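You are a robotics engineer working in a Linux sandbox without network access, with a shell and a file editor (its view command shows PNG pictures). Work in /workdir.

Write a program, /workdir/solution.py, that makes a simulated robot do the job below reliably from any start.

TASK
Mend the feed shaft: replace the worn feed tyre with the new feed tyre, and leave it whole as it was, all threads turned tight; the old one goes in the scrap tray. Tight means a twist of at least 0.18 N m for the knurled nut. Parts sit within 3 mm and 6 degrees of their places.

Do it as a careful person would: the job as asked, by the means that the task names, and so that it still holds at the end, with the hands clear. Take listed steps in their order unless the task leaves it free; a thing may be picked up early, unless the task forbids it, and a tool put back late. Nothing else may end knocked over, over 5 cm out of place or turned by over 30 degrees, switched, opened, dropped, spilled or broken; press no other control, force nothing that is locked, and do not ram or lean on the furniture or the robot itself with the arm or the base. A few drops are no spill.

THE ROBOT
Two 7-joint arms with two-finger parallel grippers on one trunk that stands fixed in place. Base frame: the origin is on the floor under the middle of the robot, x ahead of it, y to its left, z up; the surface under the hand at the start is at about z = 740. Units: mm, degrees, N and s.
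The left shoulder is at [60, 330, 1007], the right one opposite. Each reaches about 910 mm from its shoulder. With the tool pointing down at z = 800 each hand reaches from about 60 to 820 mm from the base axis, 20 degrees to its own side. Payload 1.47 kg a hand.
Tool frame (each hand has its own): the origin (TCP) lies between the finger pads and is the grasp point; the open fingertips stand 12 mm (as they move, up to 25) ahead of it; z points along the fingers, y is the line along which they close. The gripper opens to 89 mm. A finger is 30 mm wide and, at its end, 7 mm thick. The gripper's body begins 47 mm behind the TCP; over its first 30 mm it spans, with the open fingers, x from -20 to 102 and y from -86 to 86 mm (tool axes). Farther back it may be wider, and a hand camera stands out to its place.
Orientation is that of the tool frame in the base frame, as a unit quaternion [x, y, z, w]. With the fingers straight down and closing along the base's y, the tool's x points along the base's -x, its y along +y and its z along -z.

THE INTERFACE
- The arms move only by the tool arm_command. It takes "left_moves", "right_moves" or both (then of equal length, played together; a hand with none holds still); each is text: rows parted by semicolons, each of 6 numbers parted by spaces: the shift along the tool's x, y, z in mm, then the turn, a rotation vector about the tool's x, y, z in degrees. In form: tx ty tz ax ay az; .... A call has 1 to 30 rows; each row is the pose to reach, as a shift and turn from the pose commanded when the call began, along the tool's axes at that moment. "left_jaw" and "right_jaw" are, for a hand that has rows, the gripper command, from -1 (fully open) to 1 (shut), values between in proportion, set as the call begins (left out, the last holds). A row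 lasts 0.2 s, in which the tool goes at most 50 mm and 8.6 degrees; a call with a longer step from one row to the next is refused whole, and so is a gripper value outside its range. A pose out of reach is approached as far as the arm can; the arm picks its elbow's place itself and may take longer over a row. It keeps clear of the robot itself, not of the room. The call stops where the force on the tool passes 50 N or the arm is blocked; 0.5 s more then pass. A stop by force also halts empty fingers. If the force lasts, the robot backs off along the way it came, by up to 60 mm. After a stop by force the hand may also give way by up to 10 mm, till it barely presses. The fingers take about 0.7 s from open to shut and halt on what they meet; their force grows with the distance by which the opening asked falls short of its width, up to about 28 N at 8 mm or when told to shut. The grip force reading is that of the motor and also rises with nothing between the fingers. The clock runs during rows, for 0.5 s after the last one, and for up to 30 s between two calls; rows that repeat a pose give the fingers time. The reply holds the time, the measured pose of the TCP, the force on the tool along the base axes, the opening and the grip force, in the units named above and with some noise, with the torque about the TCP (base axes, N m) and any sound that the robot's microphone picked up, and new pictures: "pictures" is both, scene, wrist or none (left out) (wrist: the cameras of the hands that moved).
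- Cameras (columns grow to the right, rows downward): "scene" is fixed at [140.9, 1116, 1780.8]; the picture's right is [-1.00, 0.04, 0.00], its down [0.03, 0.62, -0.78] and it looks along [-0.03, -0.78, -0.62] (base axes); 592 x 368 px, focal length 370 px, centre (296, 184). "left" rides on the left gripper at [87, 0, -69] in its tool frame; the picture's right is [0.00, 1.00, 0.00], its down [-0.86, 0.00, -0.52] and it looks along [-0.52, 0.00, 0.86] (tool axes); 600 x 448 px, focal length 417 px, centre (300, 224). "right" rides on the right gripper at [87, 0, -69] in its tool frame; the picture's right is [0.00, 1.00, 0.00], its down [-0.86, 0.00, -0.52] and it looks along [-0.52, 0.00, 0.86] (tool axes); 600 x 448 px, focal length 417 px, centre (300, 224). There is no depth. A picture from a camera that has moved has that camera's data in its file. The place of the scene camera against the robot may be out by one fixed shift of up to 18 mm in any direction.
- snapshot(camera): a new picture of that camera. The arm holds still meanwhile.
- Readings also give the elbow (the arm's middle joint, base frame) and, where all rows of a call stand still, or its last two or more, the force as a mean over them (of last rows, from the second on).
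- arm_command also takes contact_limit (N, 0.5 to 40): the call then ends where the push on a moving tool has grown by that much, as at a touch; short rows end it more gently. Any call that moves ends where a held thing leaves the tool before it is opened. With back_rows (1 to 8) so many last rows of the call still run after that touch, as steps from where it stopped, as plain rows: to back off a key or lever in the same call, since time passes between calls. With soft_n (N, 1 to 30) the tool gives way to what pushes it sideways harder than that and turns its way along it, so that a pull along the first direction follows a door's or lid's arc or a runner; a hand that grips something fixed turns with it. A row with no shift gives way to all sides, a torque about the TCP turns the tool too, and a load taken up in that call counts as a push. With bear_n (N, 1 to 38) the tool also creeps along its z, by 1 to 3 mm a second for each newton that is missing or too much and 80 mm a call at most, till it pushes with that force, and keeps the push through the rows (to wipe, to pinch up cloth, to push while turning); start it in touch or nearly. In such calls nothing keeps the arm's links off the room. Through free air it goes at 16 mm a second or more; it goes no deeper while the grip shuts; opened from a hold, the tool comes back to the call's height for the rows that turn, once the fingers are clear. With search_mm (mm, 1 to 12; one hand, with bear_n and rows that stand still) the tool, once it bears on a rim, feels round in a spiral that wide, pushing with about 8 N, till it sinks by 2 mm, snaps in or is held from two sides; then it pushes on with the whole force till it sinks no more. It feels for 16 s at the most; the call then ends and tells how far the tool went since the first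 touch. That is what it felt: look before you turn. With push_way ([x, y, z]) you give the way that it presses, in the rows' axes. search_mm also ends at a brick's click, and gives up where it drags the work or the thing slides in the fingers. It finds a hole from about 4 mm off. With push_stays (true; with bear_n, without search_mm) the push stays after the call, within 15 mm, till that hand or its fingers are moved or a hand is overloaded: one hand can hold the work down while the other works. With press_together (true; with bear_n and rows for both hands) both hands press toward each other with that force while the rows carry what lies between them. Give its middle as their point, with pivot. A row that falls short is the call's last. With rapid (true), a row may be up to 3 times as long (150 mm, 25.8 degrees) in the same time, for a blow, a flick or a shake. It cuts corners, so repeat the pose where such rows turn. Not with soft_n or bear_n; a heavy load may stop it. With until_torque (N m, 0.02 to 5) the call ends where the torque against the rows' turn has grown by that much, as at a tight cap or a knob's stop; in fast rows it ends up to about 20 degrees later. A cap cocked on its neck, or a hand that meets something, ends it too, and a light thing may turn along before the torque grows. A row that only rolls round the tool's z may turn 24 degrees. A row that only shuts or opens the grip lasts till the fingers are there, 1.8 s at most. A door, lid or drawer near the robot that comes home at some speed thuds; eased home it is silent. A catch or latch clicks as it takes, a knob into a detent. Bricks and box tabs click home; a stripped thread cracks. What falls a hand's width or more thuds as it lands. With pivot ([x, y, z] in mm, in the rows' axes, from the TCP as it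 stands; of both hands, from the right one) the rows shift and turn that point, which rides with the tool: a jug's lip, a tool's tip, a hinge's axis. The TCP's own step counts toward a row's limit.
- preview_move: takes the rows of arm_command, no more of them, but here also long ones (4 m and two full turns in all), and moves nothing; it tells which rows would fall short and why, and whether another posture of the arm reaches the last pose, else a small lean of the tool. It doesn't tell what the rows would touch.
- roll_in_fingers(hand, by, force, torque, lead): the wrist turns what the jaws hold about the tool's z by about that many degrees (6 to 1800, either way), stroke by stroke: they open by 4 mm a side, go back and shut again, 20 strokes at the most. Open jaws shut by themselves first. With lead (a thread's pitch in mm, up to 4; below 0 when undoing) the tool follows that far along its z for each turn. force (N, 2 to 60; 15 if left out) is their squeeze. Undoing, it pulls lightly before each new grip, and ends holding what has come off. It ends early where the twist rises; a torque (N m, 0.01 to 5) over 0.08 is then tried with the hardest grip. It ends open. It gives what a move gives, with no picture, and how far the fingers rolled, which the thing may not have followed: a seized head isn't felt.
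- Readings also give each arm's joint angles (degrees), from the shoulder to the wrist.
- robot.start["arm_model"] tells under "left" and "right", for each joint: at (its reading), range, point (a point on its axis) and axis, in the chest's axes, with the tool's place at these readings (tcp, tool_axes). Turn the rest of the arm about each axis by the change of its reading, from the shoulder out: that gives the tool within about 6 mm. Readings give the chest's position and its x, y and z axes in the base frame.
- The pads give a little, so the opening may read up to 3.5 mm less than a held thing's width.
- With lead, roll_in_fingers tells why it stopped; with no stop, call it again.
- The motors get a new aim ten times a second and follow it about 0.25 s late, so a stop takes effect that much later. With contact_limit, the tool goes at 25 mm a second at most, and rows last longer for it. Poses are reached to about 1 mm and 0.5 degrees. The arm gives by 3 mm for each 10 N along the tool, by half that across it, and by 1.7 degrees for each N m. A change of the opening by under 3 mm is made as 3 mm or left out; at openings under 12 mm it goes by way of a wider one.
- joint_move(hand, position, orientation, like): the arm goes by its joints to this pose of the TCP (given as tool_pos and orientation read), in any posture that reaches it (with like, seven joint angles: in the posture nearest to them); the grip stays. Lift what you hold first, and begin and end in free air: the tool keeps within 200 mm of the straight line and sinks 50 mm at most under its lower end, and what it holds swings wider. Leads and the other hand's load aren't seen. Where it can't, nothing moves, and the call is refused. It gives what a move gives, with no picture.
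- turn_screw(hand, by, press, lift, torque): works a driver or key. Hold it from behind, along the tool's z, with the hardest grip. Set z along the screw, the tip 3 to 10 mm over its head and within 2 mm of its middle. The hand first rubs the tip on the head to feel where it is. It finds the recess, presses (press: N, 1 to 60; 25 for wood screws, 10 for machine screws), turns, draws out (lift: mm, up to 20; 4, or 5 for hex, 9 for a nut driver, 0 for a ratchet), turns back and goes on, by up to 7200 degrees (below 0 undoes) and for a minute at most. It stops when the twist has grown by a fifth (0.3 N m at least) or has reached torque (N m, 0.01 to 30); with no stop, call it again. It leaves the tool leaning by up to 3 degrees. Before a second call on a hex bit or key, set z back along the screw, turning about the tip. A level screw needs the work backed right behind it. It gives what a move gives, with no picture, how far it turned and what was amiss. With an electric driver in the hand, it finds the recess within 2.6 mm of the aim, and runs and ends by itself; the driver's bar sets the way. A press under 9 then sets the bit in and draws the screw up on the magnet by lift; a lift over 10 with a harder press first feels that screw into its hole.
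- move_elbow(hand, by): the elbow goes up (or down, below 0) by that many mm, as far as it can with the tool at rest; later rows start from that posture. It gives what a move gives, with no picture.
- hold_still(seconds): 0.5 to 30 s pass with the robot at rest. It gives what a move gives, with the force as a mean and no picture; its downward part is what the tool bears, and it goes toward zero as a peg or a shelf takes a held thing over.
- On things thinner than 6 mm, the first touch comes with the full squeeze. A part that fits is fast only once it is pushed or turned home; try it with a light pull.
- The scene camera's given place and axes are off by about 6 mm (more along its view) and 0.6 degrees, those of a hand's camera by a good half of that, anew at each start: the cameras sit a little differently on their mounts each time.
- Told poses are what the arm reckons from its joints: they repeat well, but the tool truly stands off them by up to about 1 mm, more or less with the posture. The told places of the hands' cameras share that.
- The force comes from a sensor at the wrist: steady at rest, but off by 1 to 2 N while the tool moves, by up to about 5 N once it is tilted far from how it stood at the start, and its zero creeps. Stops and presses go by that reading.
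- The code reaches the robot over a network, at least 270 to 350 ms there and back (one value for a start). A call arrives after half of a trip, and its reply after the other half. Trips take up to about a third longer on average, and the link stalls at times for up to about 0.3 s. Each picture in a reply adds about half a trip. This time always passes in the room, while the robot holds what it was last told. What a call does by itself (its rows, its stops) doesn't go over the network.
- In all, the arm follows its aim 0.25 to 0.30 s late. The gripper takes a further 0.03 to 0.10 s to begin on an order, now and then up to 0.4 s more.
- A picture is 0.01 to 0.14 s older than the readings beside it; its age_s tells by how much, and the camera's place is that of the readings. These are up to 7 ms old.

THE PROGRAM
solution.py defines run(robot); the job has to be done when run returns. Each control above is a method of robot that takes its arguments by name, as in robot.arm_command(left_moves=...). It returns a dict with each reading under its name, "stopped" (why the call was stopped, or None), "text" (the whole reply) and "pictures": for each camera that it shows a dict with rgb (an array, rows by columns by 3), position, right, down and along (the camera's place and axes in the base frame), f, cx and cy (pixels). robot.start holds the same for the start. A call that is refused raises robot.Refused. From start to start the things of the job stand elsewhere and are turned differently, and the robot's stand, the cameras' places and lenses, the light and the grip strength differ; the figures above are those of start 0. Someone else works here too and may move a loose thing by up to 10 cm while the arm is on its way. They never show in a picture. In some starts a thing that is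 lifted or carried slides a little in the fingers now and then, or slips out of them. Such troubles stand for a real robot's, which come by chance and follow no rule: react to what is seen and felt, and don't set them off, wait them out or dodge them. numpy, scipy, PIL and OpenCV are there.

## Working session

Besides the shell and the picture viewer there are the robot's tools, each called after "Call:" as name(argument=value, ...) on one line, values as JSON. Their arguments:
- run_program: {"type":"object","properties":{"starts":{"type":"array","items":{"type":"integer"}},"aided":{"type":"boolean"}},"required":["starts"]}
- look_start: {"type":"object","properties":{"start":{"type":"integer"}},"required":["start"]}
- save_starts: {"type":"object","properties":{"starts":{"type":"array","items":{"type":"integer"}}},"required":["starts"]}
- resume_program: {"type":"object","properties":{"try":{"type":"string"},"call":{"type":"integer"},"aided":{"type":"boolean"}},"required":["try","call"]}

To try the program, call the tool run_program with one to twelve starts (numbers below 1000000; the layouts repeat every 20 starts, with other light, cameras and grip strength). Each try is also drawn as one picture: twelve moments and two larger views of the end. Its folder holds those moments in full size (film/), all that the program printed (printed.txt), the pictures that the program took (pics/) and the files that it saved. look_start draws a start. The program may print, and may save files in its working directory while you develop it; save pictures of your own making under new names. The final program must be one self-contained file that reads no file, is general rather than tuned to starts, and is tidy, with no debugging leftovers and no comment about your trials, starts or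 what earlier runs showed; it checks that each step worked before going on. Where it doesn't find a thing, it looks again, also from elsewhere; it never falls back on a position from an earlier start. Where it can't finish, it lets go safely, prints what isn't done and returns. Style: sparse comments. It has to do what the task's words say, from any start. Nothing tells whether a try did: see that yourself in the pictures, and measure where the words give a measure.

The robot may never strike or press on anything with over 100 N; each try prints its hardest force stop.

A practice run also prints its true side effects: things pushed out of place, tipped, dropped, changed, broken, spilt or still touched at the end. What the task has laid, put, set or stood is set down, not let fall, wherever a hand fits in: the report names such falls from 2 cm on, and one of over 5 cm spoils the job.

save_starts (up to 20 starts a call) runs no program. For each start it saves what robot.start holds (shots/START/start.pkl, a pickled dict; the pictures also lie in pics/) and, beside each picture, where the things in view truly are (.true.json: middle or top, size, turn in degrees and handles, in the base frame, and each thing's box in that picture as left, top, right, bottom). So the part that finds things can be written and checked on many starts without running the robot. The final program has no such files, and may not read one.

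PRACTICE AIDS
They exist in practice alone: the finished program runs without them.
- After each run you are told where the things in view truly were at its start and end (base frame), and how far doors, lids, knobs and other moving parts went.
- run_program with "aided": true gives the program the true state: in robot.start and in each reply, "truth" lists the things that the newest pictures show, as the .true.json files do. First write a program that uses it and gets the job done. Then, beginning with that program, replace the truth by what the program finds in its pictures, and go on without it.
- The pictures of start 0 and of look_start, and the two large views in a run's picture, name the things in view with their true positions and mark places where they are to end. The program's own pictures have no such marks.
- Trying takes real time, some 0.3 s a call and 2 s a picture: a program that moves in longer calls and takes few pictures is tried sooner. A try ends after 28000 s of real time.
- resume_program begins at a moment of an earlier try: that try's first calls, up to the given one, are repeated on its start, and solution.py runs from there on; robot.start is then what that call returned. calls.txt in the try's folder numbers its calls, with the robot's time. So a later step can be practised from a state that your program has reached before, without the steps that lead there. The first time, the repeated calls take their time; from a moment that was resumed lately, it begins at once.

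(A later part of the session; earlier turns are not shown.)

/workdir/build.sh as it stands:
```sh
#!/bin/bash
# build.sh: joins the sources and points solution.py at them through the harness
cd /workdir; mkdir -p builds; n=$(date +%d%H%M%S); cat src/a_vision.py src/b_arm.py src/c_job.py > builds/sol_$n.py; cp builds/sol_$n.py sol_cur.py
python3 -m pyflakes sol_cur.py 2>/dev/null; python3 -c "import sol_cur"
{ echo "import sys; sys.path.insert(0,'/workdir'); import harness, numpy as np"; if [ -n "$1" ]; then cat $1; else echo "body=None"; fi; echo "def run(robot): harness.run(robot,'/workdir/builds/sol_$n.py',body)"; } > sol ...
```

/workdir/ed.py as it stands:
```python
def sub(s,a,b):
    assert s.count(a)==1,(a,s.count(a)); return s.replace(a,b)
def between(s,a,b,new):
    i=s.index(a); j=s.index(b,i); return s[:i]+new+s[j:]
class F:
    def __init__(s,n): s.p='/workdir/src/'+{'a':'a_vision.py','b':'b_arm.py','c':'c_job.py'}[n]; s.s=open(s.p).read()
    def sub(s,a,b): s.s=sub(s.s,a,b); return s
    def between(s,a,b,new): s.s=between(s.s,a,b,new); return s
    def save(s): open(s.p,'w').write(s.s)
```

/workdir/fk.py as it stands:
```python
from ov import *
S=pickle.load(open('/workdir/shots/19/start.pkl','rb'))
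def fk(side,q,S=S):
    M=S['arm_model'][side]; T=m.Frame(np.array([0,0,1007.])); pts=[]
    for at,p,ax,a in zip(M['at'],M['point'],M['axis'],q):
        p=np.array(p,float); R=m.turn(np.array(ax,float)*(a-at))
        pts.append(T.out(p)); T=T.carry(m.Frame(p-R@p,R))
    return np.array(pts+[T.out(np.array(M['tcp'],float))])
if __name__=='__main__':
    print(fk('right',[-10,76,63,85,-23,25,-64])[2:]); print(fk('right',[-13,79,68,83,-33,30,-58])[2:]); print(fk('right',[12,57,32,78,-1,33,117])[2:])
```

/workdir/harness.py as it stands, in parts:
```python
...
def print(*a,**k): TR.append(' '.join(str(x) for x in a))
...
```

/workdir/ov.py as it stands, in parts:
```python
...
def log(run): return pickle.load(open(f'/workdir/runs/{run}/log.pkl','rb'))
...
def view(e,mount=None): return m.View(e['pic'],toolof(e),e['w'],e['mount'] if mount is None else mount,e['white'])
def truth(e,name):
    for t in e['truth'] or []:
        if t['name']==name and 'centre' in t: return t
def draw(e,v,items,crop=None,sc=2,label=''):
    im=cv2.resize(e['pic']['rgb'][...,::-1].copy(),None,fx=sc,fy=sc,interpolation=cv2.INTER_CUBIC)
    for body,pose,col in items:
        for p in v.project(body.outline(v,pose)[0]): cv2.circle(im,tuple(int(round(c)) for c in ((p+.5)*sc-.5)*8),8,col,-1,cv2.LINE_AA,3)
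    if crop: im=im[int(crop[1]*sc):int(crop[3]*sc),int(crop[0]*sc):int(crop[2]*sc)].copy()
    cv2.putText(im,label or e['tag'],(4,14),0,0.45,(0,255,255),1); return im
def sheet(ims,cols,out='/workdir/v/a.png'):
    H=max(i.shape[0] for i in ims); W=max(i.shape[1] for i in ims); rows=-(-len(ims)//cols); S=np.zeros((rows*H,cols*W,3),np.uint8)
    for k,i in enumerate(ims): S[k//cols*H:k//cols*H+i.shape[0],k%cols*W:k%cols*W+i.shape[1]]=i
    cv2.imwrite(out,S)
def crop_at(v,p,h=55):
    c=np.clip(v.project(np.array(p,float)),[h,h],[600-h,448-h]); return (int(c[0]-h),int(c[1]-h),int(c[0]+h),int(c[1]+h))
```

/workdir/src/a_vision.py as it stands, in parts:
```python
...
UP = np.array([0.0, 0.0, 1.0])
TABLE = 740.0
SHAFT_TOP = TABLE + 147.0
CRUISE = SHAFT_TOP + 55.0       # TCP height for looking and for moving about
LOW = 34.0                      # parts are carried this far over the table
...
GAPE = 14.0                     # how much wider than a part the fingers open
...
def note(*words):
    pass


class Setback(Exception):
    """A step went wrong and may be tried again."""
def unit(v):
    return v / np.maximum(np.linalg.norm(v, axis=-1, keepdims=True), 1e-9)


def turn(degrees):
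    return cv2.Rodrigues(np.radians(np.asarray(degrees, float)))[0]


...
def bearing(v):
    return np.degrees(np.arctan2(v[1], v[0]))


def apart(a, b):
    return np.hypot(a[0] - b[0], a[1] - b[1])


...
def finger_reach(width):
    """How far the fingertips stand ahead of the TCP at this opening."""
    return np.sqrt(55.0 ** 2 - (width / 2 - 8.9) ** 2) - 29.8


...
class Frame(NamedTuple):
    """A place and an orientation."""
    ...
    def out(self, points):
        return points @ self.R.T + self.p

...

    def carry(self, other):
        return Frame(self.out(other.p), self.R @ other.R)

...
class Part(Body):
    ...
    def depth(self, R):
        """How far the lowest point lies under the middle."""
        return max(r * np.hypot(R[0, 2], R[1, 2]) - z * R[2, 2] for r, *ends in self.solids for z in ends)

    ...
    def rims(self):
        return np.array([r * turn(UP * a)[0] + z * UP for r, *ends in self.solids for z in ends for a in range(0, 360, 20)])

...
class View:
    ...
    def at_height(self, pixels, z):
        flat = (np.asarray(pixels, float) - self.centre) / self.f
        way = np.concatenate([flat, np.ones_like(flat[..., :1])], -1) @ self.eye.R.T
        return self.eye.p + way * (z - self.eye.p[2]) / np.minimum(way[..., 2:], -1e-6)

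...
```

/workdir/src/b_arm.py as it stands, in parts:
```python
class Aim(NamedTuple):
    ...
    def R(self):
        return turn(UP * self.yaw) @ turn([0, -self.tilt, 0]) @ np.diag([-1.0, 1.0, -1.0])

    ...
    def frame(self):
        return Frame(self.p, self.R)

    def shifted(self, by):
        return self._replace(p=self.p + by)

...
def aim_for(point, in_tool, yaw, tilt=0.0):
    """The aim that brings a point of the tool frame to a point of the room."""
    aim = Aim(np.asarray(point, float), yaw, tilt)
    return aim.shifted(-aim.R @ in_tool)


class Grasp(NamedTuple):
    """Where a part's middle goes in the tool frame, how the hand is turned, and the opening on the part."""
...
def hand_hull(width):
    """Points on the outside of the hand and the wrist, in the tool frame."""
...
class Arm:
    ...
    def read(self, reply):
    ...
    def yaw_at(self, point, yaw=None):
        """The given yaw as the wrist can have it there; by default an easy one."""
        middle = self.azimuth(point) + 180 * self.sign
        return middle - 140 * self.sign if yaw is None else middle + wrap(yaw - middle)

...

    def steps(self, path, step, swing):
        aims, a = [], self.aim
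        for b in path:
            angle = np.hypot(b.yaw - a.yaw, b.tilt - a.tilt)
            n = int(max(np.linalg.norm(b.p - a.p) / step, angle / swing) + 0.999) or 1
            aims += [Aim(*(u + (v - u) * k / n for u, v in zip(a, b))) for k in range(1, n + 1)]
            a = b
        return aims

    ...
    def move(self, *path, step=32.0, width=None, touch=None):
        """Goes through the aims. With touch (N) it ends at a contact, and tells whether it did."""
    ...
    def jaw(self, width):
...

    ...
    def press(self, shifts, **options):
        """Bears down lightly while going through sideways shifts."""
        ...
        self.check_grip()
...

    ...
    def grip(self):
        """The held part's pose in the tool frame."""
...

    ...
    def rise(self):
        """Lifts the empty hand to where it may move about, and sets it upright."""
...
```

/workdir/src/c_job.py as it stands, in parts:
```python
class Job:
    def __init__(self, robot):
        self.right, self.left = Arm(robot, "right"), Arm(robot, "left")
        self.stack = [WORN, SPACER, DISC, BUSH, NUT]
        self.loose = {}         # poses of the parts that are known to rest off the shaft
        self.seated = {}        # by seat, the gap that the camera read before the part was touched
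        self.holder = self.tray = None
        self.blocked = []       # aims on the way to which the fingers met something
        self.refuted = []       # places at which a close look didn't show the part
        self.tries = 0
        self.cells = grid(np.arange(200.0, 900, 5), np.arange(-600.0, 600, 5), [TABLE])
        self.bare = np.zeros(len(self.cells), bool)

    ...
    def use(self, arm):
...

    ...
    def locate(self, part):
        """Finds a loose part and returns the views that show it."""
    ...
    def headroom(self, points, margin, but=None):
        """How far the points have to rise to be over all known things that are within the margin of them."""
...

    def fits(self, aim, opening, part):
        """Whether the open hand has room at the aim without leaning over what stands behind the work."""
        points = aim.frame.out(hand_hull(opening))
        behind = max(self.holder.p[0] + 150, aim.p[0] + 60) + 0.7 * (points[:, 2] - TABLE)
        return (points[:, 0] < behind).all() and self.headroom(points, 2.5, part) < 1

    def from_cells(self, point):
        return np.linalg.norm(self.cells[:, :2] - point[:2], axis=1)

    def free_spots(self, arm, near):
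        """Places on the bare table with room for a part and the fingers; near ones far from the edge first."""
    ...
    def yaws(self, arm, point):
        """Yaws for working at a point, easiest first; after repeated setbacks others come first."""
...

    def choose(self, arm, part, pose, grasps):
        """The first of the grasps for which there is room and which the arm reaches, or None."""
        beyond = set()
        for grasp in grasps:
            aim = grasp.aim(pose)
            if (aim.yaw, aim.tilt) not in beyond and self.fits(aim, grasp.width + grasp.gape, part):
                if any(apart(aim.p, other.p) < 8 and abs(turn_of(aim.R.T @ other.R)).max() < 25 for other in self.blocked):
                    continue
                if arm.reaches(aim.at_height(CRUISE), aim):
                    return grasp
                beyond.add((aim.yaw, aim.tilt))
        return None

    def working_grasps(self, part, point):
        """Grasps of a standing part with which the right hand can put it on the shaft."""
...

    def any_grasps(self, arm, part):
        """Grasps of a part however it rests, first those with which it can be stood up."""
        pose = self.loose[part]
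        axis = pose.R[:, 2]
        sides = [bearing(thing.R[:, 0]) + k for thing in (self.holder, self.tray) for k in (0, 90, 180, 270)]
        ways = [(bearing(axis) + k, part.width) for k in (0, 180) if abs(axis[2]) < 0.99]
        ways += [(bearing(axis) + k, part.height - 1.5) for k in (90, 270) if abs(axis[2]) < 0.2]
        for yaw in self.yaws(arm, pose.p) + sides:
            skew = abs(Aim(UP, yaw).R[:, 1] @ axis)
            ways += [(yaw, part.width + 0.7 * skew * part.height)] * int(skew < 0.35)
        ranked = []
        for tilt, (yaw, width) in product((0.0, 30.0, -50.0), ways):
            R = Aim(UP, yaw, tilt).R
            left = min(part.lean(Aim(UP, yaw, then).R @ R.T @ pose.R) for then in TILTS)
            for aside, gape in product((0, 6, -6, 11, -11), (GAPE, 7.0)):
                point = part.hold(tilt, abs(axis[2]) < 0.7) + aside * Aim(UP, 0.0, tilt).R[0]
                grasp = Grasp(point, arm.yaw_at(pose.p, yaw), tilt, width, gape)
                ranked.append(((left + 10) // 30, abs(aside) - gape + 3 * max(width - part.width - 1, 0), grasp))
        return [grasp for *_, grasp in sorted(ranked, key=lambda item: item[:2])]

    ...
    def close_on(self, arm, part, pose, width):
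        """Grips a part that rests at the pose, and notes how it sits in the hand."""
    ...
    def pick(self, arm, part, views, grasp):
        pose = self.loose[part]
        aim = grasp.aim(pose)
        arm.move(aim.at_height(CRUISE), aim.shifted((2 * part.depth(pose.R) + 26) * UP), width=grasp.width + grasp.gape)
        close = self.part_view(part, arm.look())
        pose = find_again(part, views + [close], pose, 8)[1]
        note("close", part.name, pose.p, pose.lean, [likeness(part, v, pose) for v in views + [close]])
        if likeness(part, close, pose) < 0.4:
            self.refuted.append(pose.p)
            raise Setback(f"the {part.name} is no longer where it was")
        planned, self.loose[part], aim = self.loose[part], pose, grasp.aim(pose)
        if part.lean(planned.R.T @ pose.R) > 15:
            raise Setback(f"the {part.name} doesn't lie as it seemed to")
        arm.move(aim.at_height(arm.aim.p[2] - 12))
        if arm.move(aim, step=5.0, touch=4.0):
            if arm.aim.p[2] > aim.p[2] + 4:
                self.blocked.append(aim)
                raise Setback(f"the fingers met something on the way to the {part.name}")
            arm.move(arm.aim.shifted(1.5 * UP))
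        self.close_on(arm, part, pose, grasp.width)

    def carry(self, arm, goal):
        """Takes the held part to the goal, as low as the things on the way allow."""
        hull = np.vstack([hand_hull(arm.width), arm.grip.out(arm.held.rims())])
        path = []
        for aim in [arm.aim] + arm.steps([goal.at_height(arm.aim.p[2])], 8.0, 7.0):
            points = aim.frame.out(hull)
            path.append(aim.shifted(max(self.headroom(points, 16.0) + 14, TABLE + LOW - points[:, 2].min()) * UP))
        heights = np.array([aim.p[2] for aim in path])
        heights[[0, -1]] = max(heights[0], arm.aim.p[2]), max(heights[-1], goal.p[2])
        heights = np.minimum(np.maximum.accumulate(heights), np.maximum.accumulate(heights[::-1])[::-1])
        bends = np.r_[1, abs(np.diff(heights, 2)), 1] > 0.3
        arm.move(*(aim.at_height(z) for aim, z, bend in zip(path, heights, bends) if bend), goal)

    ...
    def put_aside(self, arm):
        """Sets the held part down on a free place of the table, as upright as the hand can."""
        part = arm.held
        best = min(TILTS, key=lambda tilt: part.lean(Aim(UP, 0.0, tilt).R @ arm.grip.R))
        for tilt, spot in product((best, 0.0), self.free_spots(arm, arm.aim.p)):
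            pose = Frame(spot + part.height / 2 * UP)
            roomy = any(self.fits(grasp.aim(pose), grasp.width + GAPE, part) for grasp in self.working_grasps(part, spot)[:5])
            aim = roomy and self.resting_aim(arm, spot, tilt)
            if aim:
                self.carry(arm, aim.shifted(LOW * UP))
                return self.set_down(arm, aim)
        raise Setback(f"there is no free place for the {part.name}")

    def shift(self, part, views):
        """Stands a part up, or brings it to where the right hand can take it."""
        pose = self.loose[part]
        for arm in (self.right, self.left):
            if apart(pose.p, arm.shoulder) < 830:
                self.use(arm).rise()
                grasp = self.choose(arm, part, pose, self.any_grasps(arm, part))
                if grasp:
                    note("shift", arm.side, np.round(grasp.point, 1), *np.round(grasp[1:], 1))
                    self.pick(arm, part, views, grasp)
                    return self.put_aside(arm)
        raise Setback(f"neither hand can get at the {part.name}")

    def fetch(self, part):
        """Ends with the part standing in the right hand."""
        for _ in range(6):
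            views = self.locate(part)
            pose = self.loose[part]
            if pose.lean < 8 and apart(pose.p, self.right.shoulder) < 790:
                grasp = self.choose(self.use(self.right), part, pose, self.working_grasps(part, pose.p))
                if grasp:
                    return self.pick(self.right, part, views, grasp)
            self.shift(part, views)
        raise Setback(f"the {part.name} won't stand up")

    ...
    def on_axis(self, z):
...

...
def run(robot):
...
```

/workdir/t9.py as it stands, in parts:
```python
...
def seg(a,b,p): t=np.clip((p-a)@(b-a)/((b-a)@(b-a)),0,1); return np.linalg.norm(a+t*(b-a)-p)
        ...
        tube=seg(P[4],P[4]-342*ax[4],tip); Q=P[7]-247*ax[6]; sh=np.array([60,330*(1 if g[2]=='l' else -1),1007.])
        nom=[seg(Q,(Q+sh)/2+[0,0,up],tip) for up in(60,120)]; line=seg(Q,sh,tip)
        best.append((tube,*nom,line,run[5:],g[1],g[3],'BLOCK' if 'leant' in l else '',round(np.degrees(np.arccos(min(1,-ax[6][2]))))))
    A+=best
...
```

```bash
cd /workdir && sed -i 's/min(1,-ax\[6\]\[2\])/np.clip(-ax[6][2],-1,1)/' t9.py && python3 t9.py '017*' '016*' '015*'
```

```text
[ 80. 132. 140. 117.] ('015_start11', '462', 'shift>pick>move', '', 32)
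[ 80. 132. 140. 117.] ('015_start11', '463', 'pick>close_on>jaw', '', 32)
[ 84. 121. 131. 108.] ('017_start39', '145', 'recover>jaw', 'BLOCK', 51)
[ 84. 131. 143. 116.] ('017_start39', '171', 'recover>jaw', 'BLOCK', 50)
[ 84. 131. 143. 116.] ('017_start39', '170', 'shift>pick>move', 'BLOCK', 50)
[ 90. 127. 137. 114.] ('017_start39', '144', 'shift>pick>move', 'BLOCK', 51)
[ 91. 137. 148. 122.] ('017_start39', '169', 'shift>pick>move', '', 50)
[ 95. 111. 111. 111.] ('015_start11', '368', 'shift>pick>move', '', 50)
[100. 145. 156. 130.] ('017_start39', '167', 'shift>pick>move', '', 50)
[102. 115. 115. 114.] ('015_start11', '369', 'shift>pick>move', '', 51)
[102. 115. 115. 114.] ('015_start11', '370', 'pick>close_on>jaw', '', 51)
[103. 114. 114. 114.] ('015_start11', '356', 'shift>pick>move', '', 51)
[103. 114. 114. 114.] ('015_start11', '357', 'recover>jaw', '', 51)
[103. 140. 150. 126.] ('017_start39', '143', 'shift>pick>move', '', 50)
[107. 109. 109. 104.] ('015_start11', '630', 'shift>pick>move', '', 31)
[107. 109. 109. 104.] ('015_start11', '631', 'pick>close_on>jaw', '', 31)
[109. 145. 156. 130.] ('017_start39', '141', 'shift>pick>move', '', 49)
[116. 128. 128. 127.] ('015_start11', '367', 'shift>pick>move', '', 50)
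[118.  96. 114.  76.] ('015_start7', '363', 'put_aside>set_down>move', '', 48)
[118.  96. 114.  76.] ('015_start7', '364', 'set_down>release>jaw', '', 48)
[122. 126. 126. 126.] ('015_start11', '355', 'shift>pick>move', '', 51)
[124. 171. 180. 155.] ('015_start11', '461', 'shift>pick>move', '', 32)
[128. 154. 160. 142.] ('017_start39', '62', 'put_aside>set_down>move', '', 0)
[128. 154. 160. 142.] ('017_start39', '63', 'set_down>release>jaw', '', 0)
[130. 134. 134. 133.] ('015_start11', '365', 'shift>pick>move', '', 51)
[130. 128. 138. 116.] ('015_start11', '424', 'put_aside>set_down>move', '', 50)
[130. 128. 138. 116.] ('015_start11', '425', 'set_down>release>jaw', '', 50)
[131. 135. 135. 134.] ('015_start11', '353', 'shift>pick>move', '', 50)
[132. 126. 143. 105.] ('015_start12', '180', 'fetch>pick>move', '', 30)
[132. 126. 143. 105.] ('015_start12', '181', 'pick>close_on>jaw', '', 30)
[133. 156. 163. 144.] ('017_start39', '305', 'fetch>pick>move', '', 0)
[133. 158. 166. 144.] ('017_start21', '62', 'put_aside>set_down>move', '', 1)
[133. 158. 166. 144.] ('017_start21', '63', 'set_down>release>jaw', '', 1)
[133. 334. 334. 334.] ('015_start10', '336', 'locate>look_from>move', '', 180)
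[133. 179. 188. 163.] ('015_start11', '459', 'shift>pick>move', '', 31)
[135. 327. 311. 343.] ('016_start0', '141', 'put_aside>carry>move', '', 178)
[135. 159. 167. 145.] ('017_start27', '62', 'put_aside>set_down>move', '', 1)
[135. 159. 167. 145.] ('017_start27', '63', 'set_down>release>jaw', '', 1)
[136. 146. 147. 140.] ('015_start11', '629', 'shift>pick>move', '', 31)
[136. 158. 167. 144.] ('017_start27', '218', 'fetch>pick>move', '', 1)
[136. 158. 167. 144.] ('017_start27', '219', 'pick>close_on>jaw', '', 1)
[136. 161. 165. 152.] ('016_start19', '322', 'fetch>pick>move', '', 1)
[136. 161. 165. 152.] ('016_start19', '323', 'pick>close_on>jaw', '', 1)
[136. 115. 133.  94.] ('015_start7', '362', 'put_aside>carry>move', '', 49)
[137. 279. 279. 279.] ('015_start10', '282', 'locate>look_from>move', '', 178)
[-28.89 -19.5   13.79 116.68 200.84]
[-28.89 -10.71  18.94 115.74 200.84]
[-42.71 -25.68   3.72 116.77 215.21]
```

```bash
cd /workdir && python3 - <<'EOF'
s=open('t9.py').read()
s=s.replace("nom=[seg(Q,(Q+sh)/2+[0,0,up],tip) for up in(60,120)]; line=seg(Q,sh,tip)","""z=ax[6]
        if side=='left': continue
        def W(E): return Q+76*m.unit((E-Q)-z*((E-Q)@z))
        nom=[seg(W(E),E,tip) for E in[(Q+sh)/2*[1,1,0]+[0,0,up] for up in(1050,1100,1150)]]""").replace("*nom,line,","*nom,").replace("A[:45]","A[:30]")
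open('t9.py','w').write(s)
EOF
python3 t9.py '017*' '016*' '015*'
```

```text
[80. 80. 80. 79.] ('015_start11', '462', 'shift>pick>move', '', 32)
[80. 80. 80. 79.] ('015_start11', '463', 'pick>close_on>jaw', '', 32)
[ 84. 127. 138. 148.] ('017_start39', '145', 'recover>jaw', 'BLOCK', 51)
[ 84. 130. 142. 152.] ('017_start39', '171', 'recover>jaw', 'BLOCK', 50)
[ 84. 130. 142. 152.] ('017_start39', '170', 'shift>pick>move', 'BLOCK', 50)
[ 90. 134. 145. 155.] ('017_start39', '144', 'shift>pick>move', 'BLOCK', 51)
[ 91. 135. 146. 156.] ('017_start39', '169', 'shift>pick>move', '', 50)
[95. 59. 56. 67.] ('015_start11', '368', 'shift>pick>move', '', 50)
[100. 140. 151. 161.] ('017_start39', '167', 'shift>pick>move', '', 50)
[102.  62.  61.  74.] ('015_start11', '369', 'shift>pick>move', '', 51)
[102.  62.  61.  74.] ('015_start11', '370', 'pick>close_on>jaw', '', 51)
[103.  63.  60.  73.] ('015_start11', '356', 'shift>pick>move', '', 51)
[103.  63.  60.  73.] ('015_start11', '357', 'recover>jaw', '', 51)
[103. 137. 148. 158.] ('017_start39', '143', 'shift>pick>move', '', 50)
[107.  76.  77.  80.] ('015_start11', '630', 'shift>pick>move', '', 31)
[107.  76.  77.  80.] ('015_start11', '631', 'pick>close_on>jaw', '', 31)
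[109. 140. 151. 161.] ('017_start39', '141', 'shift>pick>move', '', 49)
[116.  80.  77.  85.] ('015_start11', '367', 'shift>pick>move', '', 50)
[118. 108. 116. 121.] ('015_start7', '363', 'put_aside>set_down>move', '', 48)
[118. 108. 116. 121.] ('015_start7', '364', 'set_down>release>jaw', '', 48)
[122.  80.  79.  88.] ('015_start11', '355', 'shift>pick>move', '', 51)
[124. 124. 124. 124.] ('015_start11', '461', 'shift>pick>move', '', 32)
[128. 143. 143. 143.] ('017_start39', '62', 'put_aside>set_down>move', '', 0)
[128. 143. 143. 143.] ('017_start39', '63', 'set_down>release>jaw', '', 0)
[130.  86.  86.  95.] ('015_start11', '365', 'shift>pick>move', '', 51)
[130. 124. 125. 126.] ('015_start11', '424', 'put_aside>set_down>move', '', 50)
[130. 124. 125. 126.] ('015_start11', '425', 'set_down>release>jaw', '', 50)
[131.  88.  86.  94.] ('015_start11', '353', 'shift>pick>move', '', 50)
[132. 132. 139. 142.] ('015_start12', '180', 'fetch>pick>move', '', 30)
[132. 132. 139. 142.] ('015_start12', '181', 'pick>close_on>jaw', '', 30)
[-43.73 -34.68   5.66  33.44  45.9 ]
[-44.24 -37.07   9.55  29.85  57.26]
[-36.4  -27.55  10.28  35.61  67.35]
```

```bash
cd /workdir && cp -r src src_v5 && cat > e4.py <<'EOF'
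from ed import *
b=F('b')
b.sub('''    def steps(self, path, step, swing):''','''    def forearm(self, aim):
        """Points on the forearm's middle line, for the ways in which the arm may set its elbow."""
        elbow = np.r_[(aim.p[:2] + self.shoulder) / 2, 1050.0]
        wrists = aim.frame.out(np.array([76 * turn(UP * angle)[0] - 247 * UP for angle in range(0, 360, 30)]))
        wrists = wrists[np.argsort(np.linalg.norm(wrists - elbow, axis=1))[:7]]
        return np.linspace(wrists, elbow, 12).reshape(-1, 3)

    def steps(self, path, step, swing):''')
b.save()
c=F('c')
c.between('    def fits(self, aim, opening, part):','    def from_cells',
'''    def forearm_room(self, arm, aim):
        """How far the forearm has to rise to be clear of the shaft."""
        x, y, z = (arm.forearm(aim) - self.on_axis(SHAFT_TOP)).T
        under = FOREARM ** 2 - x * x - y * y
        return (np.sqrt(under[under > 0]) - z[under > 0]).max(initial=-np.inf)

    def fits(self, arm, aim, opening, part):
        """Whether the arm has room at the aim without leaning over what stands behind the work."""
        points = aim.frame.out(hand_hull(opening))
        behind = max(self.holder.p[0] + 150, aim.p[0] + 60) + 0.7 * (points[:, 2] - TABLE)
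        return (points[:, 0] < behind).all() and self.forearm_room(arm, aim) < 0 and self.headroom(points, 2.5, part) < 1

''')
c.sub('self.fits(aim, grasp.width + grasp.gape, part)','self.fits(arm, aim, grasp.width + grasp.gape, part)')
c.sub('''            roomy = any(self.fits(grasp.aim(pose), grasp.width + GAPE, part) for grasp in self.working_grasps(part, spot)[:5])
''','''            grasps = self.working_grasps(part, spot)[:5]
            roomy = any(self.fits(self.right, grasp.aim(pose), grasp.width + GAPE, part) for grasp in grasps)
''')
c.sub('''            path.append(aim.shifted(max(self.headroom(points, 16.0) + 14, TABLE + LOW - points[:, 2].min()) * UP))
''','''            rise = max(self.headroom(points, 16.0) + 14, self.forearm_room(arm, aim), TABLE + LOW - points[:, 2].min())
            path.append(aim.shifted(rise * UP))
''')
c.sub('''        sides = [bearing(thing.R[:, 0]) + k for thing in (self.holder, self.tray) for k in (0, 90, 180, 270)]
''','')
c.sub('''        for yaw in self.yaws(arm, pose.p) + sides:
''','''        for yaw in self.yaws(arm, pose.p) + self.square_yaws(arm, pose.p):
''')
c.sub('''    def choose(self, arm,''','''    def square_yaws(self, arm, point):
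        """Yaws along the sides of the holder and the tray."""
        return [arm.yaw_at(point, bearing(thing.R[:, 0]) + k) for thing in (self.holder, self.tray) for k in range(0, 360, 90)]

    def choose(self, arm,''')
c.between('''        arm.move(aim.at_height(arm.aim.p[2] - 12))
''','    def carry(self','''        self.failed.append(aim)
        arm.move(aim.at_height(arm.aim.p[2] - 12))
        if arm.move(aim, step=5.0, touch=4.0):
            if arm.aim.p[2] > aim.p[2] + 4:
                raise Setback(f"the fingers met something on the way to the {part.name}")
            arm.move(arm.aim.shifted(1.5 * UP))
        self.close_on(arm, part, pose, grasp.width)
        self.failed.pop()

''')
c.sub('self.blocked = []       # aims on the way to which the fingers met something','self.failed = []        # aims at which a grasp went wrong')
c.sub('for other in self.blocked','for other in self.failed')
c.between('    def shift(self, part, views):','    def fetch(self',
'''    def drag(self, arm, part):
        """Draws a part toward the open table with the shut fingers' tips on its top. Tells whether it could."""
        def hindrance(way):
            steps = [d * way for d in (10, 20, 30)]
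            return (sum(self.headroom(pose.out(part.rims()) + step, 0.0, part) > 3 for step in steps)
                    + 4 * sum(not self.fits(arm, aim.shifted(step), 0.0, part) for step in steps))

        pose = self.loose[part]
        top = Frame(pose.p + part.depth(pose.R) * UP)
        touches = product([(0, 0.0), (11, 0.0), (-11, 0.0), (15, 30.0)], self.square_yaws(arm, pose.p) + self.yaws(arm, pose.p))
        touch = self.choose(arm, part, top, [Grasp(np.array([x, 0, finger_reach(0)]), yaw, tilt, 0, 0) for (x, tilt), yaw in touches])
        if touch is None:
            return False
        aim = touch.aim(top)
        way = min((unit((spot - pose.p) * [1, 1, 0]) for spot in self.free_spots(arm, pose.p)), key=hindrance, default=None)
        if way is None or hindrance(way) > 3:
            return False
        note("drag", arm.side, way, hindrance(way), touch.point, touch.yaw, touch.tilt)
        arm.move(aim.at_height(CRUISE), aim.shifted(25 * UP), width=0.0)
        if arm.move(aim.shifted(-6 * UP), step=3.5, touch=2.5):
            arm.press([3 * k * way for k in range(11)], bear_n=3)
            self.loose[part] = Frame(pose.p + 30 * way, pose.R)
        arm.rise()
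        return True

    def shift(self, part, views):
        """Stands a part up, or brings it to where the right hand can take it."""
        pose = self.loose[part]
        arms = [arm for arm in (self.right, self.left) if apart(pose.p, arm.shoulder) < 830]
        for arm in arms:
            self.use(arm).rise()
            grasp = self.choose(arm, part, pose, self.any_grasps(arm, part))
            if grasp:
                note("shift", arm.side, np.round(grasp.point, 1), *np.round(grasp[1:], 1))
                self.pick(arm, part, views, grasp)
                return self.put_aside(arm)
        if not any(self.drag(self.use(arm), part) for arm in arms):
            raise Setback(f"neither hand can get at the {part.name}")

''')
c.save()
a=F('a')
a.sub('''TILTS = ''','''FOREARM = 108.0                 # the forearm's middle line keeps this far from the shaft
TILTS = ''')
a.save()
EOF
python3 e4.py; ./build.sh; cat exp2.py; grep -n "set down\|scrap>" runs/017_start21/trace.txt | head -20
```

```text
def body(m,w):
    arm=m.Arm.__new__(m.Arm); arm.robot=w; arm.side='right'; arm.sign=-1; arm.shoulder=np.array([60.,-330.]); arm.held=None
    r=arm.read(w.start); arm.resync()
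    def show(r): print(r['right_tool_pos'],r['right_joint angles'],r['right_elbow'],r['t'],r['text'][-150:] if r['stopped'] else '')
    aim=arm.over(np.array([505,-110.]),1050.)
    arm.move(arm.aim.at_height(1050.),aim); r=w.last; show(r)
    q=list(r['right_joint angles'])
    like=[m.wrap(q[0]+180),-q[1],m.wrap(q[2]+180)]+q[3:]
    try: r=w.joint_move(hand='right',position=list(r['right_tool_pos']),orientation=list(r['right_orientation']),like=like); show(r)
    except w.Refused as e: print('refused',e)
    arm.read(w.last); arm.resync()
    for p in ((525,117),(455,-160),(400,-200),(605,40),(505,-110),(600,200)):
        arm.move(arm.over(np.array(p,float))); show(w.last)
    arm.move(arm.over(np.array([505,-110.])))
    arm.roll(arm.wrist-155,0,40); show(w.last); arm.roll(arm.wrist+155,0,40); show(w.last)
83:       * set down knurled nut [534.87  -9.66 747.25] -0.3
100:       * set down brass bush [ 495.68 -214.53  747.8 ] 0.21
117:       * set down guide disc [470.03  -4.63 746.6 ] 0.02
134:       * set down long spacer [ 485.3 -279.2  753. ] -0.06
148: 115  230.1 ( 7.3) r scrap>take_off>move [497.2, -108.9, 932.4] F[0.0, 0.8, 0.2] Tz -0.04 w37.7 q[-70, 16, 106, 133, -58, 45, -91] 
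149: 117  234.7 ( 4.9) r scrap>carry>move [588.4, -259.9, 808.2] F[0.2, -0.1, 0.3] Tz 0.01 w37.7 q[-40, 30, 54, 125, -82, 42, -72] 
150: 118  237.9 ( 3.6) r scrap>set_down>move [588.4, -259.1, 774.8] F[0.1, 0.4, 0.9] Tz -0.02 w37.7 q[-36, 34, 50, 124, -88, 42, -67] TOUCH row 12 
151:       * set down worn feed tyre [ 594.92 -262.87  755.9 ] -0.12
```

```bash
cd /workdir && cat > exp4.py <<'EOF'
def body(m,w):
    # lets each part go at an awkward place next to the plate
    k=int(abs(w.start['right_tool_pos'][0])*10)%3
    put=m.Job.put_aside; done=set()
    def let_go(job,arm,off,yaw,tilt):
        part=arm.held; xy=job.holder.p+np.r_[off,0]
        aim=m.aim_for(xy+60*m.UP,arm.grip.p,arm.yaw_at(xy,yaw),tilt); hull=np.vstack([m.hand_hull(arm.width+8),arm.grip.out(part.rims())])
        pts=aim.frame.out(hull); up=max(job.headroom(pts,2.)+2,job.forearm_room(arm,aim),m.TABLE+3-pts[:,2].min())
        job.carry(arm,aim.shifted(max(up,10)*m.UP)); arm.move(aim.shifted(up*m.UP),step=10.)
        arm.held=None; arm.jaw(arm.width+8); arm.rise(); w._r.hold_still(seconds=2)
        t=[t for t in w._r.snapshot(camera='right').get('truth') or [] if t['name']==part.name and 'centre' in t]
        m.print('PUT',part.name,off,'up',round(up+60),t and (np.round(np.array(t[0]['centre'])-job.holder.p),t[0]['tilt']))
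        job.locate(part)
    def put2(job,arm):
        part=arm.held
        if part in done or part not in(m.BUSH,m.SPACER,m.NUT): return put(job,arm)
        done.add(part)
        if part is m.BUSH: let_go(job,arm,[5,68],0,-50)
        elif part is m.SPACER: let_go(job,arm,[-12,-66],0,-50)
        else: let_go(job,arm,[-62,10],0,0)
    m.Job.put_aside=put2
    rest=m.Job.resting_aim
    def rest2(job,arm,spot,tilt):
        if arm.held is m.WORN and m.WORN not in done:
            done.add(m.WORN); let_go(job,arm,[35,-76],0,0); raise m.Setback('test')
        return rest(job,arm,spot,tilt)
    m.Job.resting_aim=rest2
    drag=m.Job.drag
    def drag2(job,arm,part):
        a=job.loose[part]; r=drag(job,arm,part); t=[t for t in w._r.snapshot(camera=arm.side).get('truth') or [] if t['name']==part.name and 'centre' in t]
        m.print('DRAG',part.name,r,np.round(a.p-job.holder.p),round(a.lean),'meant',np.round(job.loose[part].p-a.p),'got',t and (np.round(np.array(t[0]['centre'])-a.p),t[0]['tilt'])); return r
    m.Job.drag=drag2
    m.run(w)
EOF
./build.sh exp4.py
```

```text
(no output)
```

Call:
run_program(starts=[13,21,39,24], aided=true)

```text
start 13: the program ran to its end; ended at 720 s after 373 calls; force stops 0; side effects: none; picture: runs/018_start13/film.png
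truly, at the start (base frame, mm): drive gear middle [505.0, -60.0, 774.0], turned -90.0 degrees; new feed tyre middle [493.0, 73.0, 752.0], turned -173.0 degrees; long spacer middle [505.0, -60.0, 831.0], turned -90.0 degrees; guide disc middle [505.0, -60.0, 850.0], turned -90.0 degrees; brass bush middle [505.0, -60.0, 864.0], turned -90.0 degrees; knurled nut middle [505.0, -60.0, 879.0], turned -90.0 degrees; worn feed tyre middle [505.0, -60.0, 806.0], turned -90.0 degrees; scrap tray inside top [580.0, -240.0, 743.0], turned -97.0 degrees; scrap tray middle [580.0, -240.0, 754.0], turned -97.0 degrees; shaft holder middle [505.0, -60.0, 813.0], turned -90.0 degrees
truly, at the end (base frame, mm): drive gear middle [505.0, -60.0, 774.0], turned -90.0 degrees; short spacer middle [505.0, -60.0, 787.0], turned -90.0 degrees; new feed tyre middle [505.0, -59.0, 806.0], turned 175.0 degrees; long spacer middle [505.0, -60.0, 831.0], turned -142.0 degrees; guide disc middle [504.0, -59.0, 850.0], turned -91.0 degrees; brass bush middle [504.0, -60.0, 864.0], turned -89.0 degrees; knurled nut middle [505.0, -60.0, 879.0], turned -18.0 degrees; worn feed tyre middle [582.0, -244.0, 756.0], turned -79.0 degrees; scrap tray inside top [580.0, -245.0, 743.0], turned -94.0 degrees
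[62 t135] setback: the right arm fell short of its aim: out of reach
[64 t140] setback: the right arm fell short of its aim: out of reach
[87 t175] setback: the right arm fell short of its aim: out of reach
[128 t252] PUT long spacer [-12, -66] up 45 (array([ 54., -75.,  12.]), 180)
[145 t292] PUT worn feed tyre [35, -76] up 47 (array([ 22., -76.,  11.]), 0)
[149 t301] setback: test
[166 t344] DRAG worn feed tyre True [ 22. -76.  11.] 0 meant [  6. -29.   0.] got (array([  4., -19.,  -0.]), 0)
[174 t366] DRAG worn feed tyre True [ 26. -95.  11.] 0 meant [-25. -16.   0.] got (array([-18., -11.,  -0.]), 0)
[367 t720] the feed shaft is mended
real 1039 s, sim 720 s, 367 calls

start 21: the program ran to its end; ended at 777 s after 395 calls; force stops 0; side effects: none; picture: runs/018_start21/film.png
truly, at the start (base frame, mm): drive gear middle [505.0, -110.0, 774.0], turned -90.0 degrees; new feed tyre middle [525.0, 117.0, 752.0], turned 108.0 degrees; long spacer middle [505.0, -110.0, 831.0], turned -90.0 degrees; guide disc middle [505.0, -110.0, 850.0], turned -90.0 degrees; brass bush middle [505.0, -110.0, 864.0], turned -90.0 degrees; knurled nut middle [505.0, -110.0, 879.0], turned -90.0 degrees; worn feed tyre middle [505.0, -110.0, 806.0], turned -90.0 degrees; scrap tray inside top [594.0, -265.0, 743.0], turned -95.0 degrees; shaft holder middle [505.0, -110.0, 813.0], turned -90.0 degrees; scrap tray middle [594.0, -265.0, 754.0], turned -95.0 degrees
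truly, at the end (base frame, mm): drive gear middle [505.0, -110.0, 774.0], turned -90.0 degrees; new feed tyre middle [504.0, -110.0, 806.0], turned 90.0 degrees; long spacer middle [505.0, -110.0, 831.0], turned -51.0 degrees; guide disc middle [505.0, -110.0, 850.0], turned -87.0 degrees; brass bush middle [505.0, -110.0, 864.0], turned -87.0 degrees; knurled nut middle [505.0, -110.0, 879.0], turned -12.0 degrees; worn feed tyre middle [594.0, -263.0, 756.0], turned -11.0 degrees; scrap tray inside top [594.0, -265.0, 743.0], turned -95.0 degrees
truly, parts that move: brown carton back bottom flap turns from 90 (shut) to 0 (open) degrees: 0 at the start, 0 to 0 on the way, 0 at the end
[64 t135] PUT knurled nut [-62, 10] up 29 (array([-63.,  10.,   7.]), 0)
[83 t196] setback: the right arm fell short of its aim: out of reach
[124 t268] PUT long spacer [-12, -66] up 47 []
[141 t306] PUT worn feed tyre [35, -76] up 47 (array([ 45., -69.,  38.]), 43)
[147 t321] setback: test
[225 t484] DRAG long spacer True [ 27. -65.  13.] 0 meant [-30.  -3.   0.] got (array([-23.,  -2.,   0.]), 180)
[304 t604] setback: the fingers met something on the way to the knurled nut
[388 t777] the feed shaft is mended
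real 1107 s, sim 777 s, 388 calls

start 39: the program ran to its end; ended at 2111 s after 921 calls; force stops 0; side effects: none; picture: runs/018_start39/film.png
truly, at the start (base frame, mm): drive gear middle [555.0, -160.0, 774.0], turned -90.0 degrees; new feed tyre middle [603.0, 145.0, 757.0], turned -163.0 degrees; long spacer middle [555.0, -160.0, 831.0], turned -90.0 degrees; guide disc middle [555.0, -160.0, 850.0], turned -90.0 degrees; brass bush middle [555.0, -160.0, 864.0], turned -90.0 degrees; knurled nut middle [555.0, -160.0, 879.0], turned -90.0 degrees; worn feed tyre middle [555.0, -160.0, 806.0], turned -90.0 degrees; scrap tray inside top [638.0, -337.0, 743.0], turned -109.0 degrees; shaft holder middle [555.0, -160.0, 813.0], turned -90.0 degrees; scrap tray middle [638.0, -337.0, 754.0], turned -109.0 degrees
truly, at the end (base frame, mm): drive gear middle [555.0, -160.0, 774.0], turned -90.0 degrees; short spacer middle [555.0, -159.0, 787.0], turned -90.0 degrees; new feed tyre middle [555.0, -160.0, 806.0], turned -98.0 degrees; long spacer middle [555.0, -159.0, 831.0], turned -39.0 degrees; guide disc middle [555.0, -159.0, 850.0], turned -94.0 degrees; brass bush middle [555.0, -159.0, 864.0], turned -93.0 degrees; knurled nut middle [555.0, -160.0, 879.0], turned 4.0 degrees; worn feed tyre middle [651.0, -352.0, 756.0], turned 100.0 degrees; scrap tray inside top [650.0, -352.0, 743.0], turned -114.0 degrees
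-91.  20.] 90 meant [-17. -25.   0.] got (array([-0.,  2., -1.]), 90)
[340 t847] DRAG worn feed tyre True [ 31. -90.  20.] 90 meant [-17. -25.   0.] got (array([ 1.,  1., -1.]), 90)
[340 t847] setback: the worn feed tyre won't stand up
[354 t886] DRAG worn feed tyre True [ 32. -88.  20.] 90 meant [  4. -30.   0.] got (array([ 7., -4., -1.]), 90)
[368 t925] DRAG worn feed tyre True [ 39. -92.  20.] 90 meant [-15. -26.   0.] got (array([ 1., -2., -1.]), 90)
[378 t952] DRAG worn feed tyre True [ 41. -94.  20.] 90 meant [-20. -23.   0.] got (array([ 1.,  1., -1.]), 90)
[390 t986] DRAG worn feed tyre True [ 41. -93.  20.] 90 meant [-19. -23.   0.] got (array([ 1.,  1., -1.]), 90)
[402 t1019] DRAG worn feed tyre True [ 42. -92.  20.] 90 meant [-19. -23.   0.] got (array([ 0.,  0., -1.]), 90)
[414 t1053] DRAG worn feed tyre True [ 42. -91.  20.] 90 meant [-19. -23.   0.] got (array([ 1., -0., -1.]), 90)
[414 t1053] setback: the worn feed tyre won't stand up
[434 t1112] DRAG worn feed tyre True [ 43. -91.  20.] 90 meant [-16. -25.   0.] got (array([ 1.,  1., -1.]), 90)
[446 t1150] DRAG worn feed tyre True [ 44. -91.  20.] 90 meant [-19. -23.   0.] got (array([ 0., -0.,  0.]), 90)
[458 t1189] DRAG worn feed tyre True [ 44. -91.  20.] 90 meant [-19. -23.   0.] got (array([ 0.,  0., -1.]), 90)
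[470 t1227] DRAG worn feed tyre True [ 44. -92.  20.] 90 meant [-19. -23.   0.] got (array([ 0.,  0., -1.]), 90)
[482 t1266] DRAG worn feed tyre True [ 44. -92.  20.] 90 meant [-19. -23.   0.] got (array([1., 0., 0.]), 90)
[494 t1306] DRAG worn feed tyre True [ 45. -91.  20.] 90 meant [-19. -23.   0.] got (array([ 1.,  0., -1.]), 90)
[494 t1306] setback: the worn feed tyre won't stand up
[515 t1372] DRAG worn feed tyre True [ 46. -92.  20.] 90 meant [-20. -22.   0.] got (array([ 1.,  1., -1.]), 90)
[530 t1418] DRAG worn feed tyre True [ 47. -92.  20.] 90 meant [-13. -27.   0.] got (array([ 2., -1.,  0.]), 90)
[547 t1471] DRAG worn feed tyre True [ 49. -93.  20.] 90 meant [ -5. -30.   0.] got (array([ 4., -3.,  0.]), 90)
[559 t1506] DRAG worn feed tyre True [ 53. -95.  20.] 90 meant [-29.  -9.   0.] got (array([-4.,  1., -1.]), 90)
[571 t1544] DRAG worn feed tyre True [ 49. -94.  20.] 90 meant [ -9. -29.   0.] got (array([-0.,  2.,  0.]), 90)
[583 t1580] DRAG worn feed tyre True [ 49. -93.  20.] 90 meant [ -5. -30.   0.] got (array([ 2., -0.,  0.]), 90)
[583 t1580] setback: the worn feed tyre won't stand up
[889 t2110] the feed shaft is mended
real 2359 s, sim 2110 s, 889 calls

start 24: the program ran to its end; ended at 630 s after 353 calls; force stops 0; side effects: none; picture: runs/018_start24/film.png
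truly, at the start (base frame, mm): drive gear middle [555.0, -60.0, 774.0], turned -90.0 degrees; new feed tyre middle [537.0, 145.0, 752.0], turned 96.0 degrees; long spacer middle [555.0, -60.0, 831.0], turned -90.0 degrees; guide disc middle [555.0, -60.0, 850.0], turned -90.0 degrees; brass bush middle [555.0, -60.0, 864.0], turned -90.0 degrees; knurled nut middle [555.0, -60.0, 879.0], turned -90.0 degrees; worn feed tyre middle [555.0, -60.0, 806.0], turned -90.0 degrees; scrap tray inside top [670.0, -212.0, 743.0], turned -89.0 degrees; shaft holder middle [555.0, -60.0, 813.0], turned -90.0 degrees
truly, at the end (base frame, mm): drive gear middle [555.0, -60.0, 774.0], turned -91.0 degrees; new feed tyre middle [554.0, -60.0, 806.0], turned 91.0 degrees; long spacer middle [554.0, -60.0, 831.0], turned -75.0 degrees; guide disc middle [554.0, -60.0, 850.0], turned -92.0 degrees; brass bush middle [554.0, -60.0, 864.0], turned -87.0 degrees; knurled nut middle [554.0, -60.0, 879.0], turned 112.0 degrees; worn feed tyre middle [671.0, -214.0, 756.0], turned -29.0 degrees; scrap tray inside top [669.0, -213.0, 743.0], turned -88.0 degrees
[61 t124] setback: the right arm fell short of its aim: out of reach
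[63 t129] setback: the right arm fell short of its aim: out of reach
[86 t169] setback: the right arm fell short of its aim: out of reach
[123 t236] setback: the right arm fell short of its aim: out of reach
[149 t284] PUT worn feed tyre [35, -76] up 33 (array([ 25., -75.,  12.]), 0)
[153 t294] setback: test
[351 t629] the feed shaft is mended
real 959 s, sim 629 s, 351 calls
```

```bash
cd /workdir && grep -E "^\!\!\!|\* drag|\* shift|hunted" runs/018_start39/trace.txt | cut -c1-170 | awk 'NR<=34 || NR>95' ; python3 - <<'EOF'
from ov import *
L=log('018_start39'); ims=[]
for n in (170,330,590):
    es=[e for e in L if e['n']>n and 'circle' in e['tag']][:2]
    for e in es:
        v=view(e); t=truth(e,'worn feed tyre'); c=t['centre'] if t else e['holder'][0]+[35,-85,20]
        ims.append(draw(e,v,[],crop_at(v,c,110),2))
sheet(ims,3)
EOF
```

```text
!!!!!! setback: the right arm fell short of its aim: out of reach
!!!!!! setback: the right arm fell short of its aim: out of reach
!!!!!! setback: the right arm fell short of its aim: out of reach
!!!!!! setback: the right arm fell short of its aim: out of reach
       * hunted long spacer [ 592.12 -225.82  749.  ] 90.0 0.6 [0.69 0.51 0.   0.  ]
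!!!!!! PUT worn feed tyre [35, -76] up 40 (array([ 28., -90.,  22.]), 66)
       * hunted worn feed tyre [ 583.48 -250.19  761.97] 65.96 0.64 [0.69 0.7  0.7  0.   0.72]
!!!!!! setback: test
       * hunted worn feed tyre [ 583.19 -250.43  762.72] 65.86 0.7 [0.68 0.71 0.76 0.79]
       * hunted worn feed tyre [ 583.1  -250.48  762.33] 65.18 0.7 [0.69 0.72 0.75 0.79]
       * drag right [ 0.14 -0.99 -0.  ] 2 [ 0.    0.   24.48] -179.78 0.0
!!!!!! DRAG worn feed tyre True [ 28. -91.  23.] 65 meant [  4. -30.   0.] got (array([-2., -9., -2.]), 90)
       * hunted worn feed tyre [ 581.28 -259.35  759.8 ] 90.0 0.72 [0.68 0.76]
       * drag right [-0.62 -0.78 -0.  ] 3 [ 0.    0.   24.48] -179.78 0.0
!!!!!! DRAG worn feed tyre True [  26. -100.   20.] 90 meant [-19. -23.   0.] got (array([ 2., -1.,  0.]), 90)
       * hunted worn feed tyre [ 583.28 -259.82  759.8 ] 90.0 0.78 [0.67 0.71 0.77]
       * drag right [-0.64 -0.77 -0.  ] 3 [ 0.    0.   24.48] -179.78 0.0
!!!!!! DRAG worn feed tyre True [  28. -100.   20.] 90 meant [-19. -23.   0.] got (array([-1.,  2., -1.]), 90)
       * hunted worn feed tyre [ 581.96 -258.14  759.8 ] 90.0 0.76 [0.63 0.71 0.76]
       * drag right [-0.62 -0.78 -0.  ] 3 [ 0.    0.   24.48] -179.78 0.0
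!!!!!! DRAG worn feed tyre True [ 27. -98.  20.] 90 meant [-19. -24.   0.] got (array([0., 2., 0.]), 90)
       * hunted worn feed tyre [ 581.9  -256.05  759.8 ] 90.0 0.8 [0.71 0.73 0.78]
       * drag right [-0.61 -0.79 -0.  ] 3 [ 0.    0.   24.48] -179.78 0.0
!!!!!! DRAG worn feed tyre True [ 27. -96.  20.] 90 meant [-18. -24.   0.] got (array([ 2.,  0., -1.]), 90)
       * hunted worn feed tyre [ 583.72 -255.53  759.8 ] 90.0 0.79 [0.71 0.72 0.77]
       * drag right [-0.62 -0.79 -0.  ] 3 [ 0.    0.   24.48] -179.78 0.0
!!!!!! DRAG worn feed tyre True [ 29. -96.  20.] 90 meant [-19. -24.   0.] got (array([ 1.,  2., -1.]), 90)
!!!!!! setback: the worn feed tyre won't stand up
       * hunted worn feed tyre [ 584.84 -254.14  759.8 ] 90.0 0.8 [0.8  0.51 0.78]
       * hunted worn feed tyre [ 584.54 -254.12  759.8 ] 90.0 0.8 [0.67 0.66 0.69 0.78]
       * drag right [-0.58 -0.81 -0.  ] 3 [ 0.    0.   24.48] -179.78 0.0
!!!!!! DRAG worn feed tyre True [ 30. -94.  20.] 90 meant [-18. -24.   0.] got (array([ 0.,  1., -1.]), 90)
       * hunted worn feed tyre [ 584.89 -253.04  759.8 ] 90.0 0.74 [0.8  0.69]
       * drag right [-0.58 -0.81 -0.  ] 3 [ 0.    0.   24.48] -179.78 0.0
       * hunted worn feed tyre [ 603.89 -252.41  759.8 ] 90.0 0.8 [0.67 0.63 0.68 0.8 ]
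       * drag right [-0.16 -0.99 -0.  ] 2 [ 0.    0.   24.48] -179.78 0.0
!!!!!! DRAG worn feed tyre True [ 49. -93.  20.] 90 meant [ -5. -30.   0.] got (array([ 4., -3.,  0.]), 90)
       * hunted worn feed tyre [ 607.79 -254.87  759.8 ] 90.0 0.73 [0.7  0.72 0.61]
       * drag right [-0.96 -0.29 -0.  ] 2 [ 0.    0.   24.48] -179.78 0.0
!!!!!! DRAG worn feed tyre True [ 53. -95.  20.] 90 meant [-29.  -9.   0.] got (array([-4.,  1., -1.]), 90)
       * hunted worn feed tyre [ 604.34 -253.69  759.8 ] 90.0 0.74 [0.73 0.7  0.64]
       * drag right [-0.29 -0.96 -0.  ] 2 [ 0.    0.   24.48] -179.78 0.0
!!!!!! DRAG worn feed tyre True [ 49. -94.  20.] 90 meant [ -9. -29.   0.] got (array([-0.,  2.,  0.]), 90)
       * hunted worn feed tyre [ 603.71 -252.59  759.8 ] 90.0 0.75 [0.72 0.71 0.69]
       * drag right [-0.16 -0.99 -0.  ] 2 [ 0.    0.   24.48] -179.78 0.0
!!!!!! DRAG worn feed tyre True [ 49. -93.  20.] 90 meant [ -5. -30.   0.] got (array([ 2., -0.,  0.]), 90)
!!!!!! setback: the worn feed tyre won't stand up
       * hunted worn feed tyre [ 606.36 -252.79  759.8 ] 90.0 0.72 [0.67 0.77]
       * hunted worn feed tyre [ 606.42 -252.68  759.8 ] 90.0 0.74 [0.7  0.79]
       * shift right [-6.   0.   6.5] -217.8 0.0 22.5 14.0
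       * hunted worn feed tyre [ 539.81 -329.37  759.8 ] 90.0 0.73 [0.72 0.73]
       * shift right [-4.2  0.   9.4] -170.0 -50.0 38.0 14.0
       * hunted new feed tyre [602.46 145.13 757.26] 18.29 0.76 [0.98 0.84]
       * shift right [-9.3  0.  16.3] -128.8 -50.0 42.3 14.0
       * hunted long spacer [ 596.22 -223.6   749.  ] 90.0 0.78 [0.7  0.73 0.75]
       * shift right [-11.    0.   18.2] -271.1 0.0 24.5 14.0
       * hunted long spacer [ 539.36 -327.84  749.  ] 90.0 0.76 [0.75 0.77]
       * shift right [ 6.5  0.  22. ] -9.3 30.0 16.4 14.0
!!!!!! the feed shaft is mendedgrep: warning: stray \ before !
grep: warning: stray \ before !
grep: warning: stray \ before !
```

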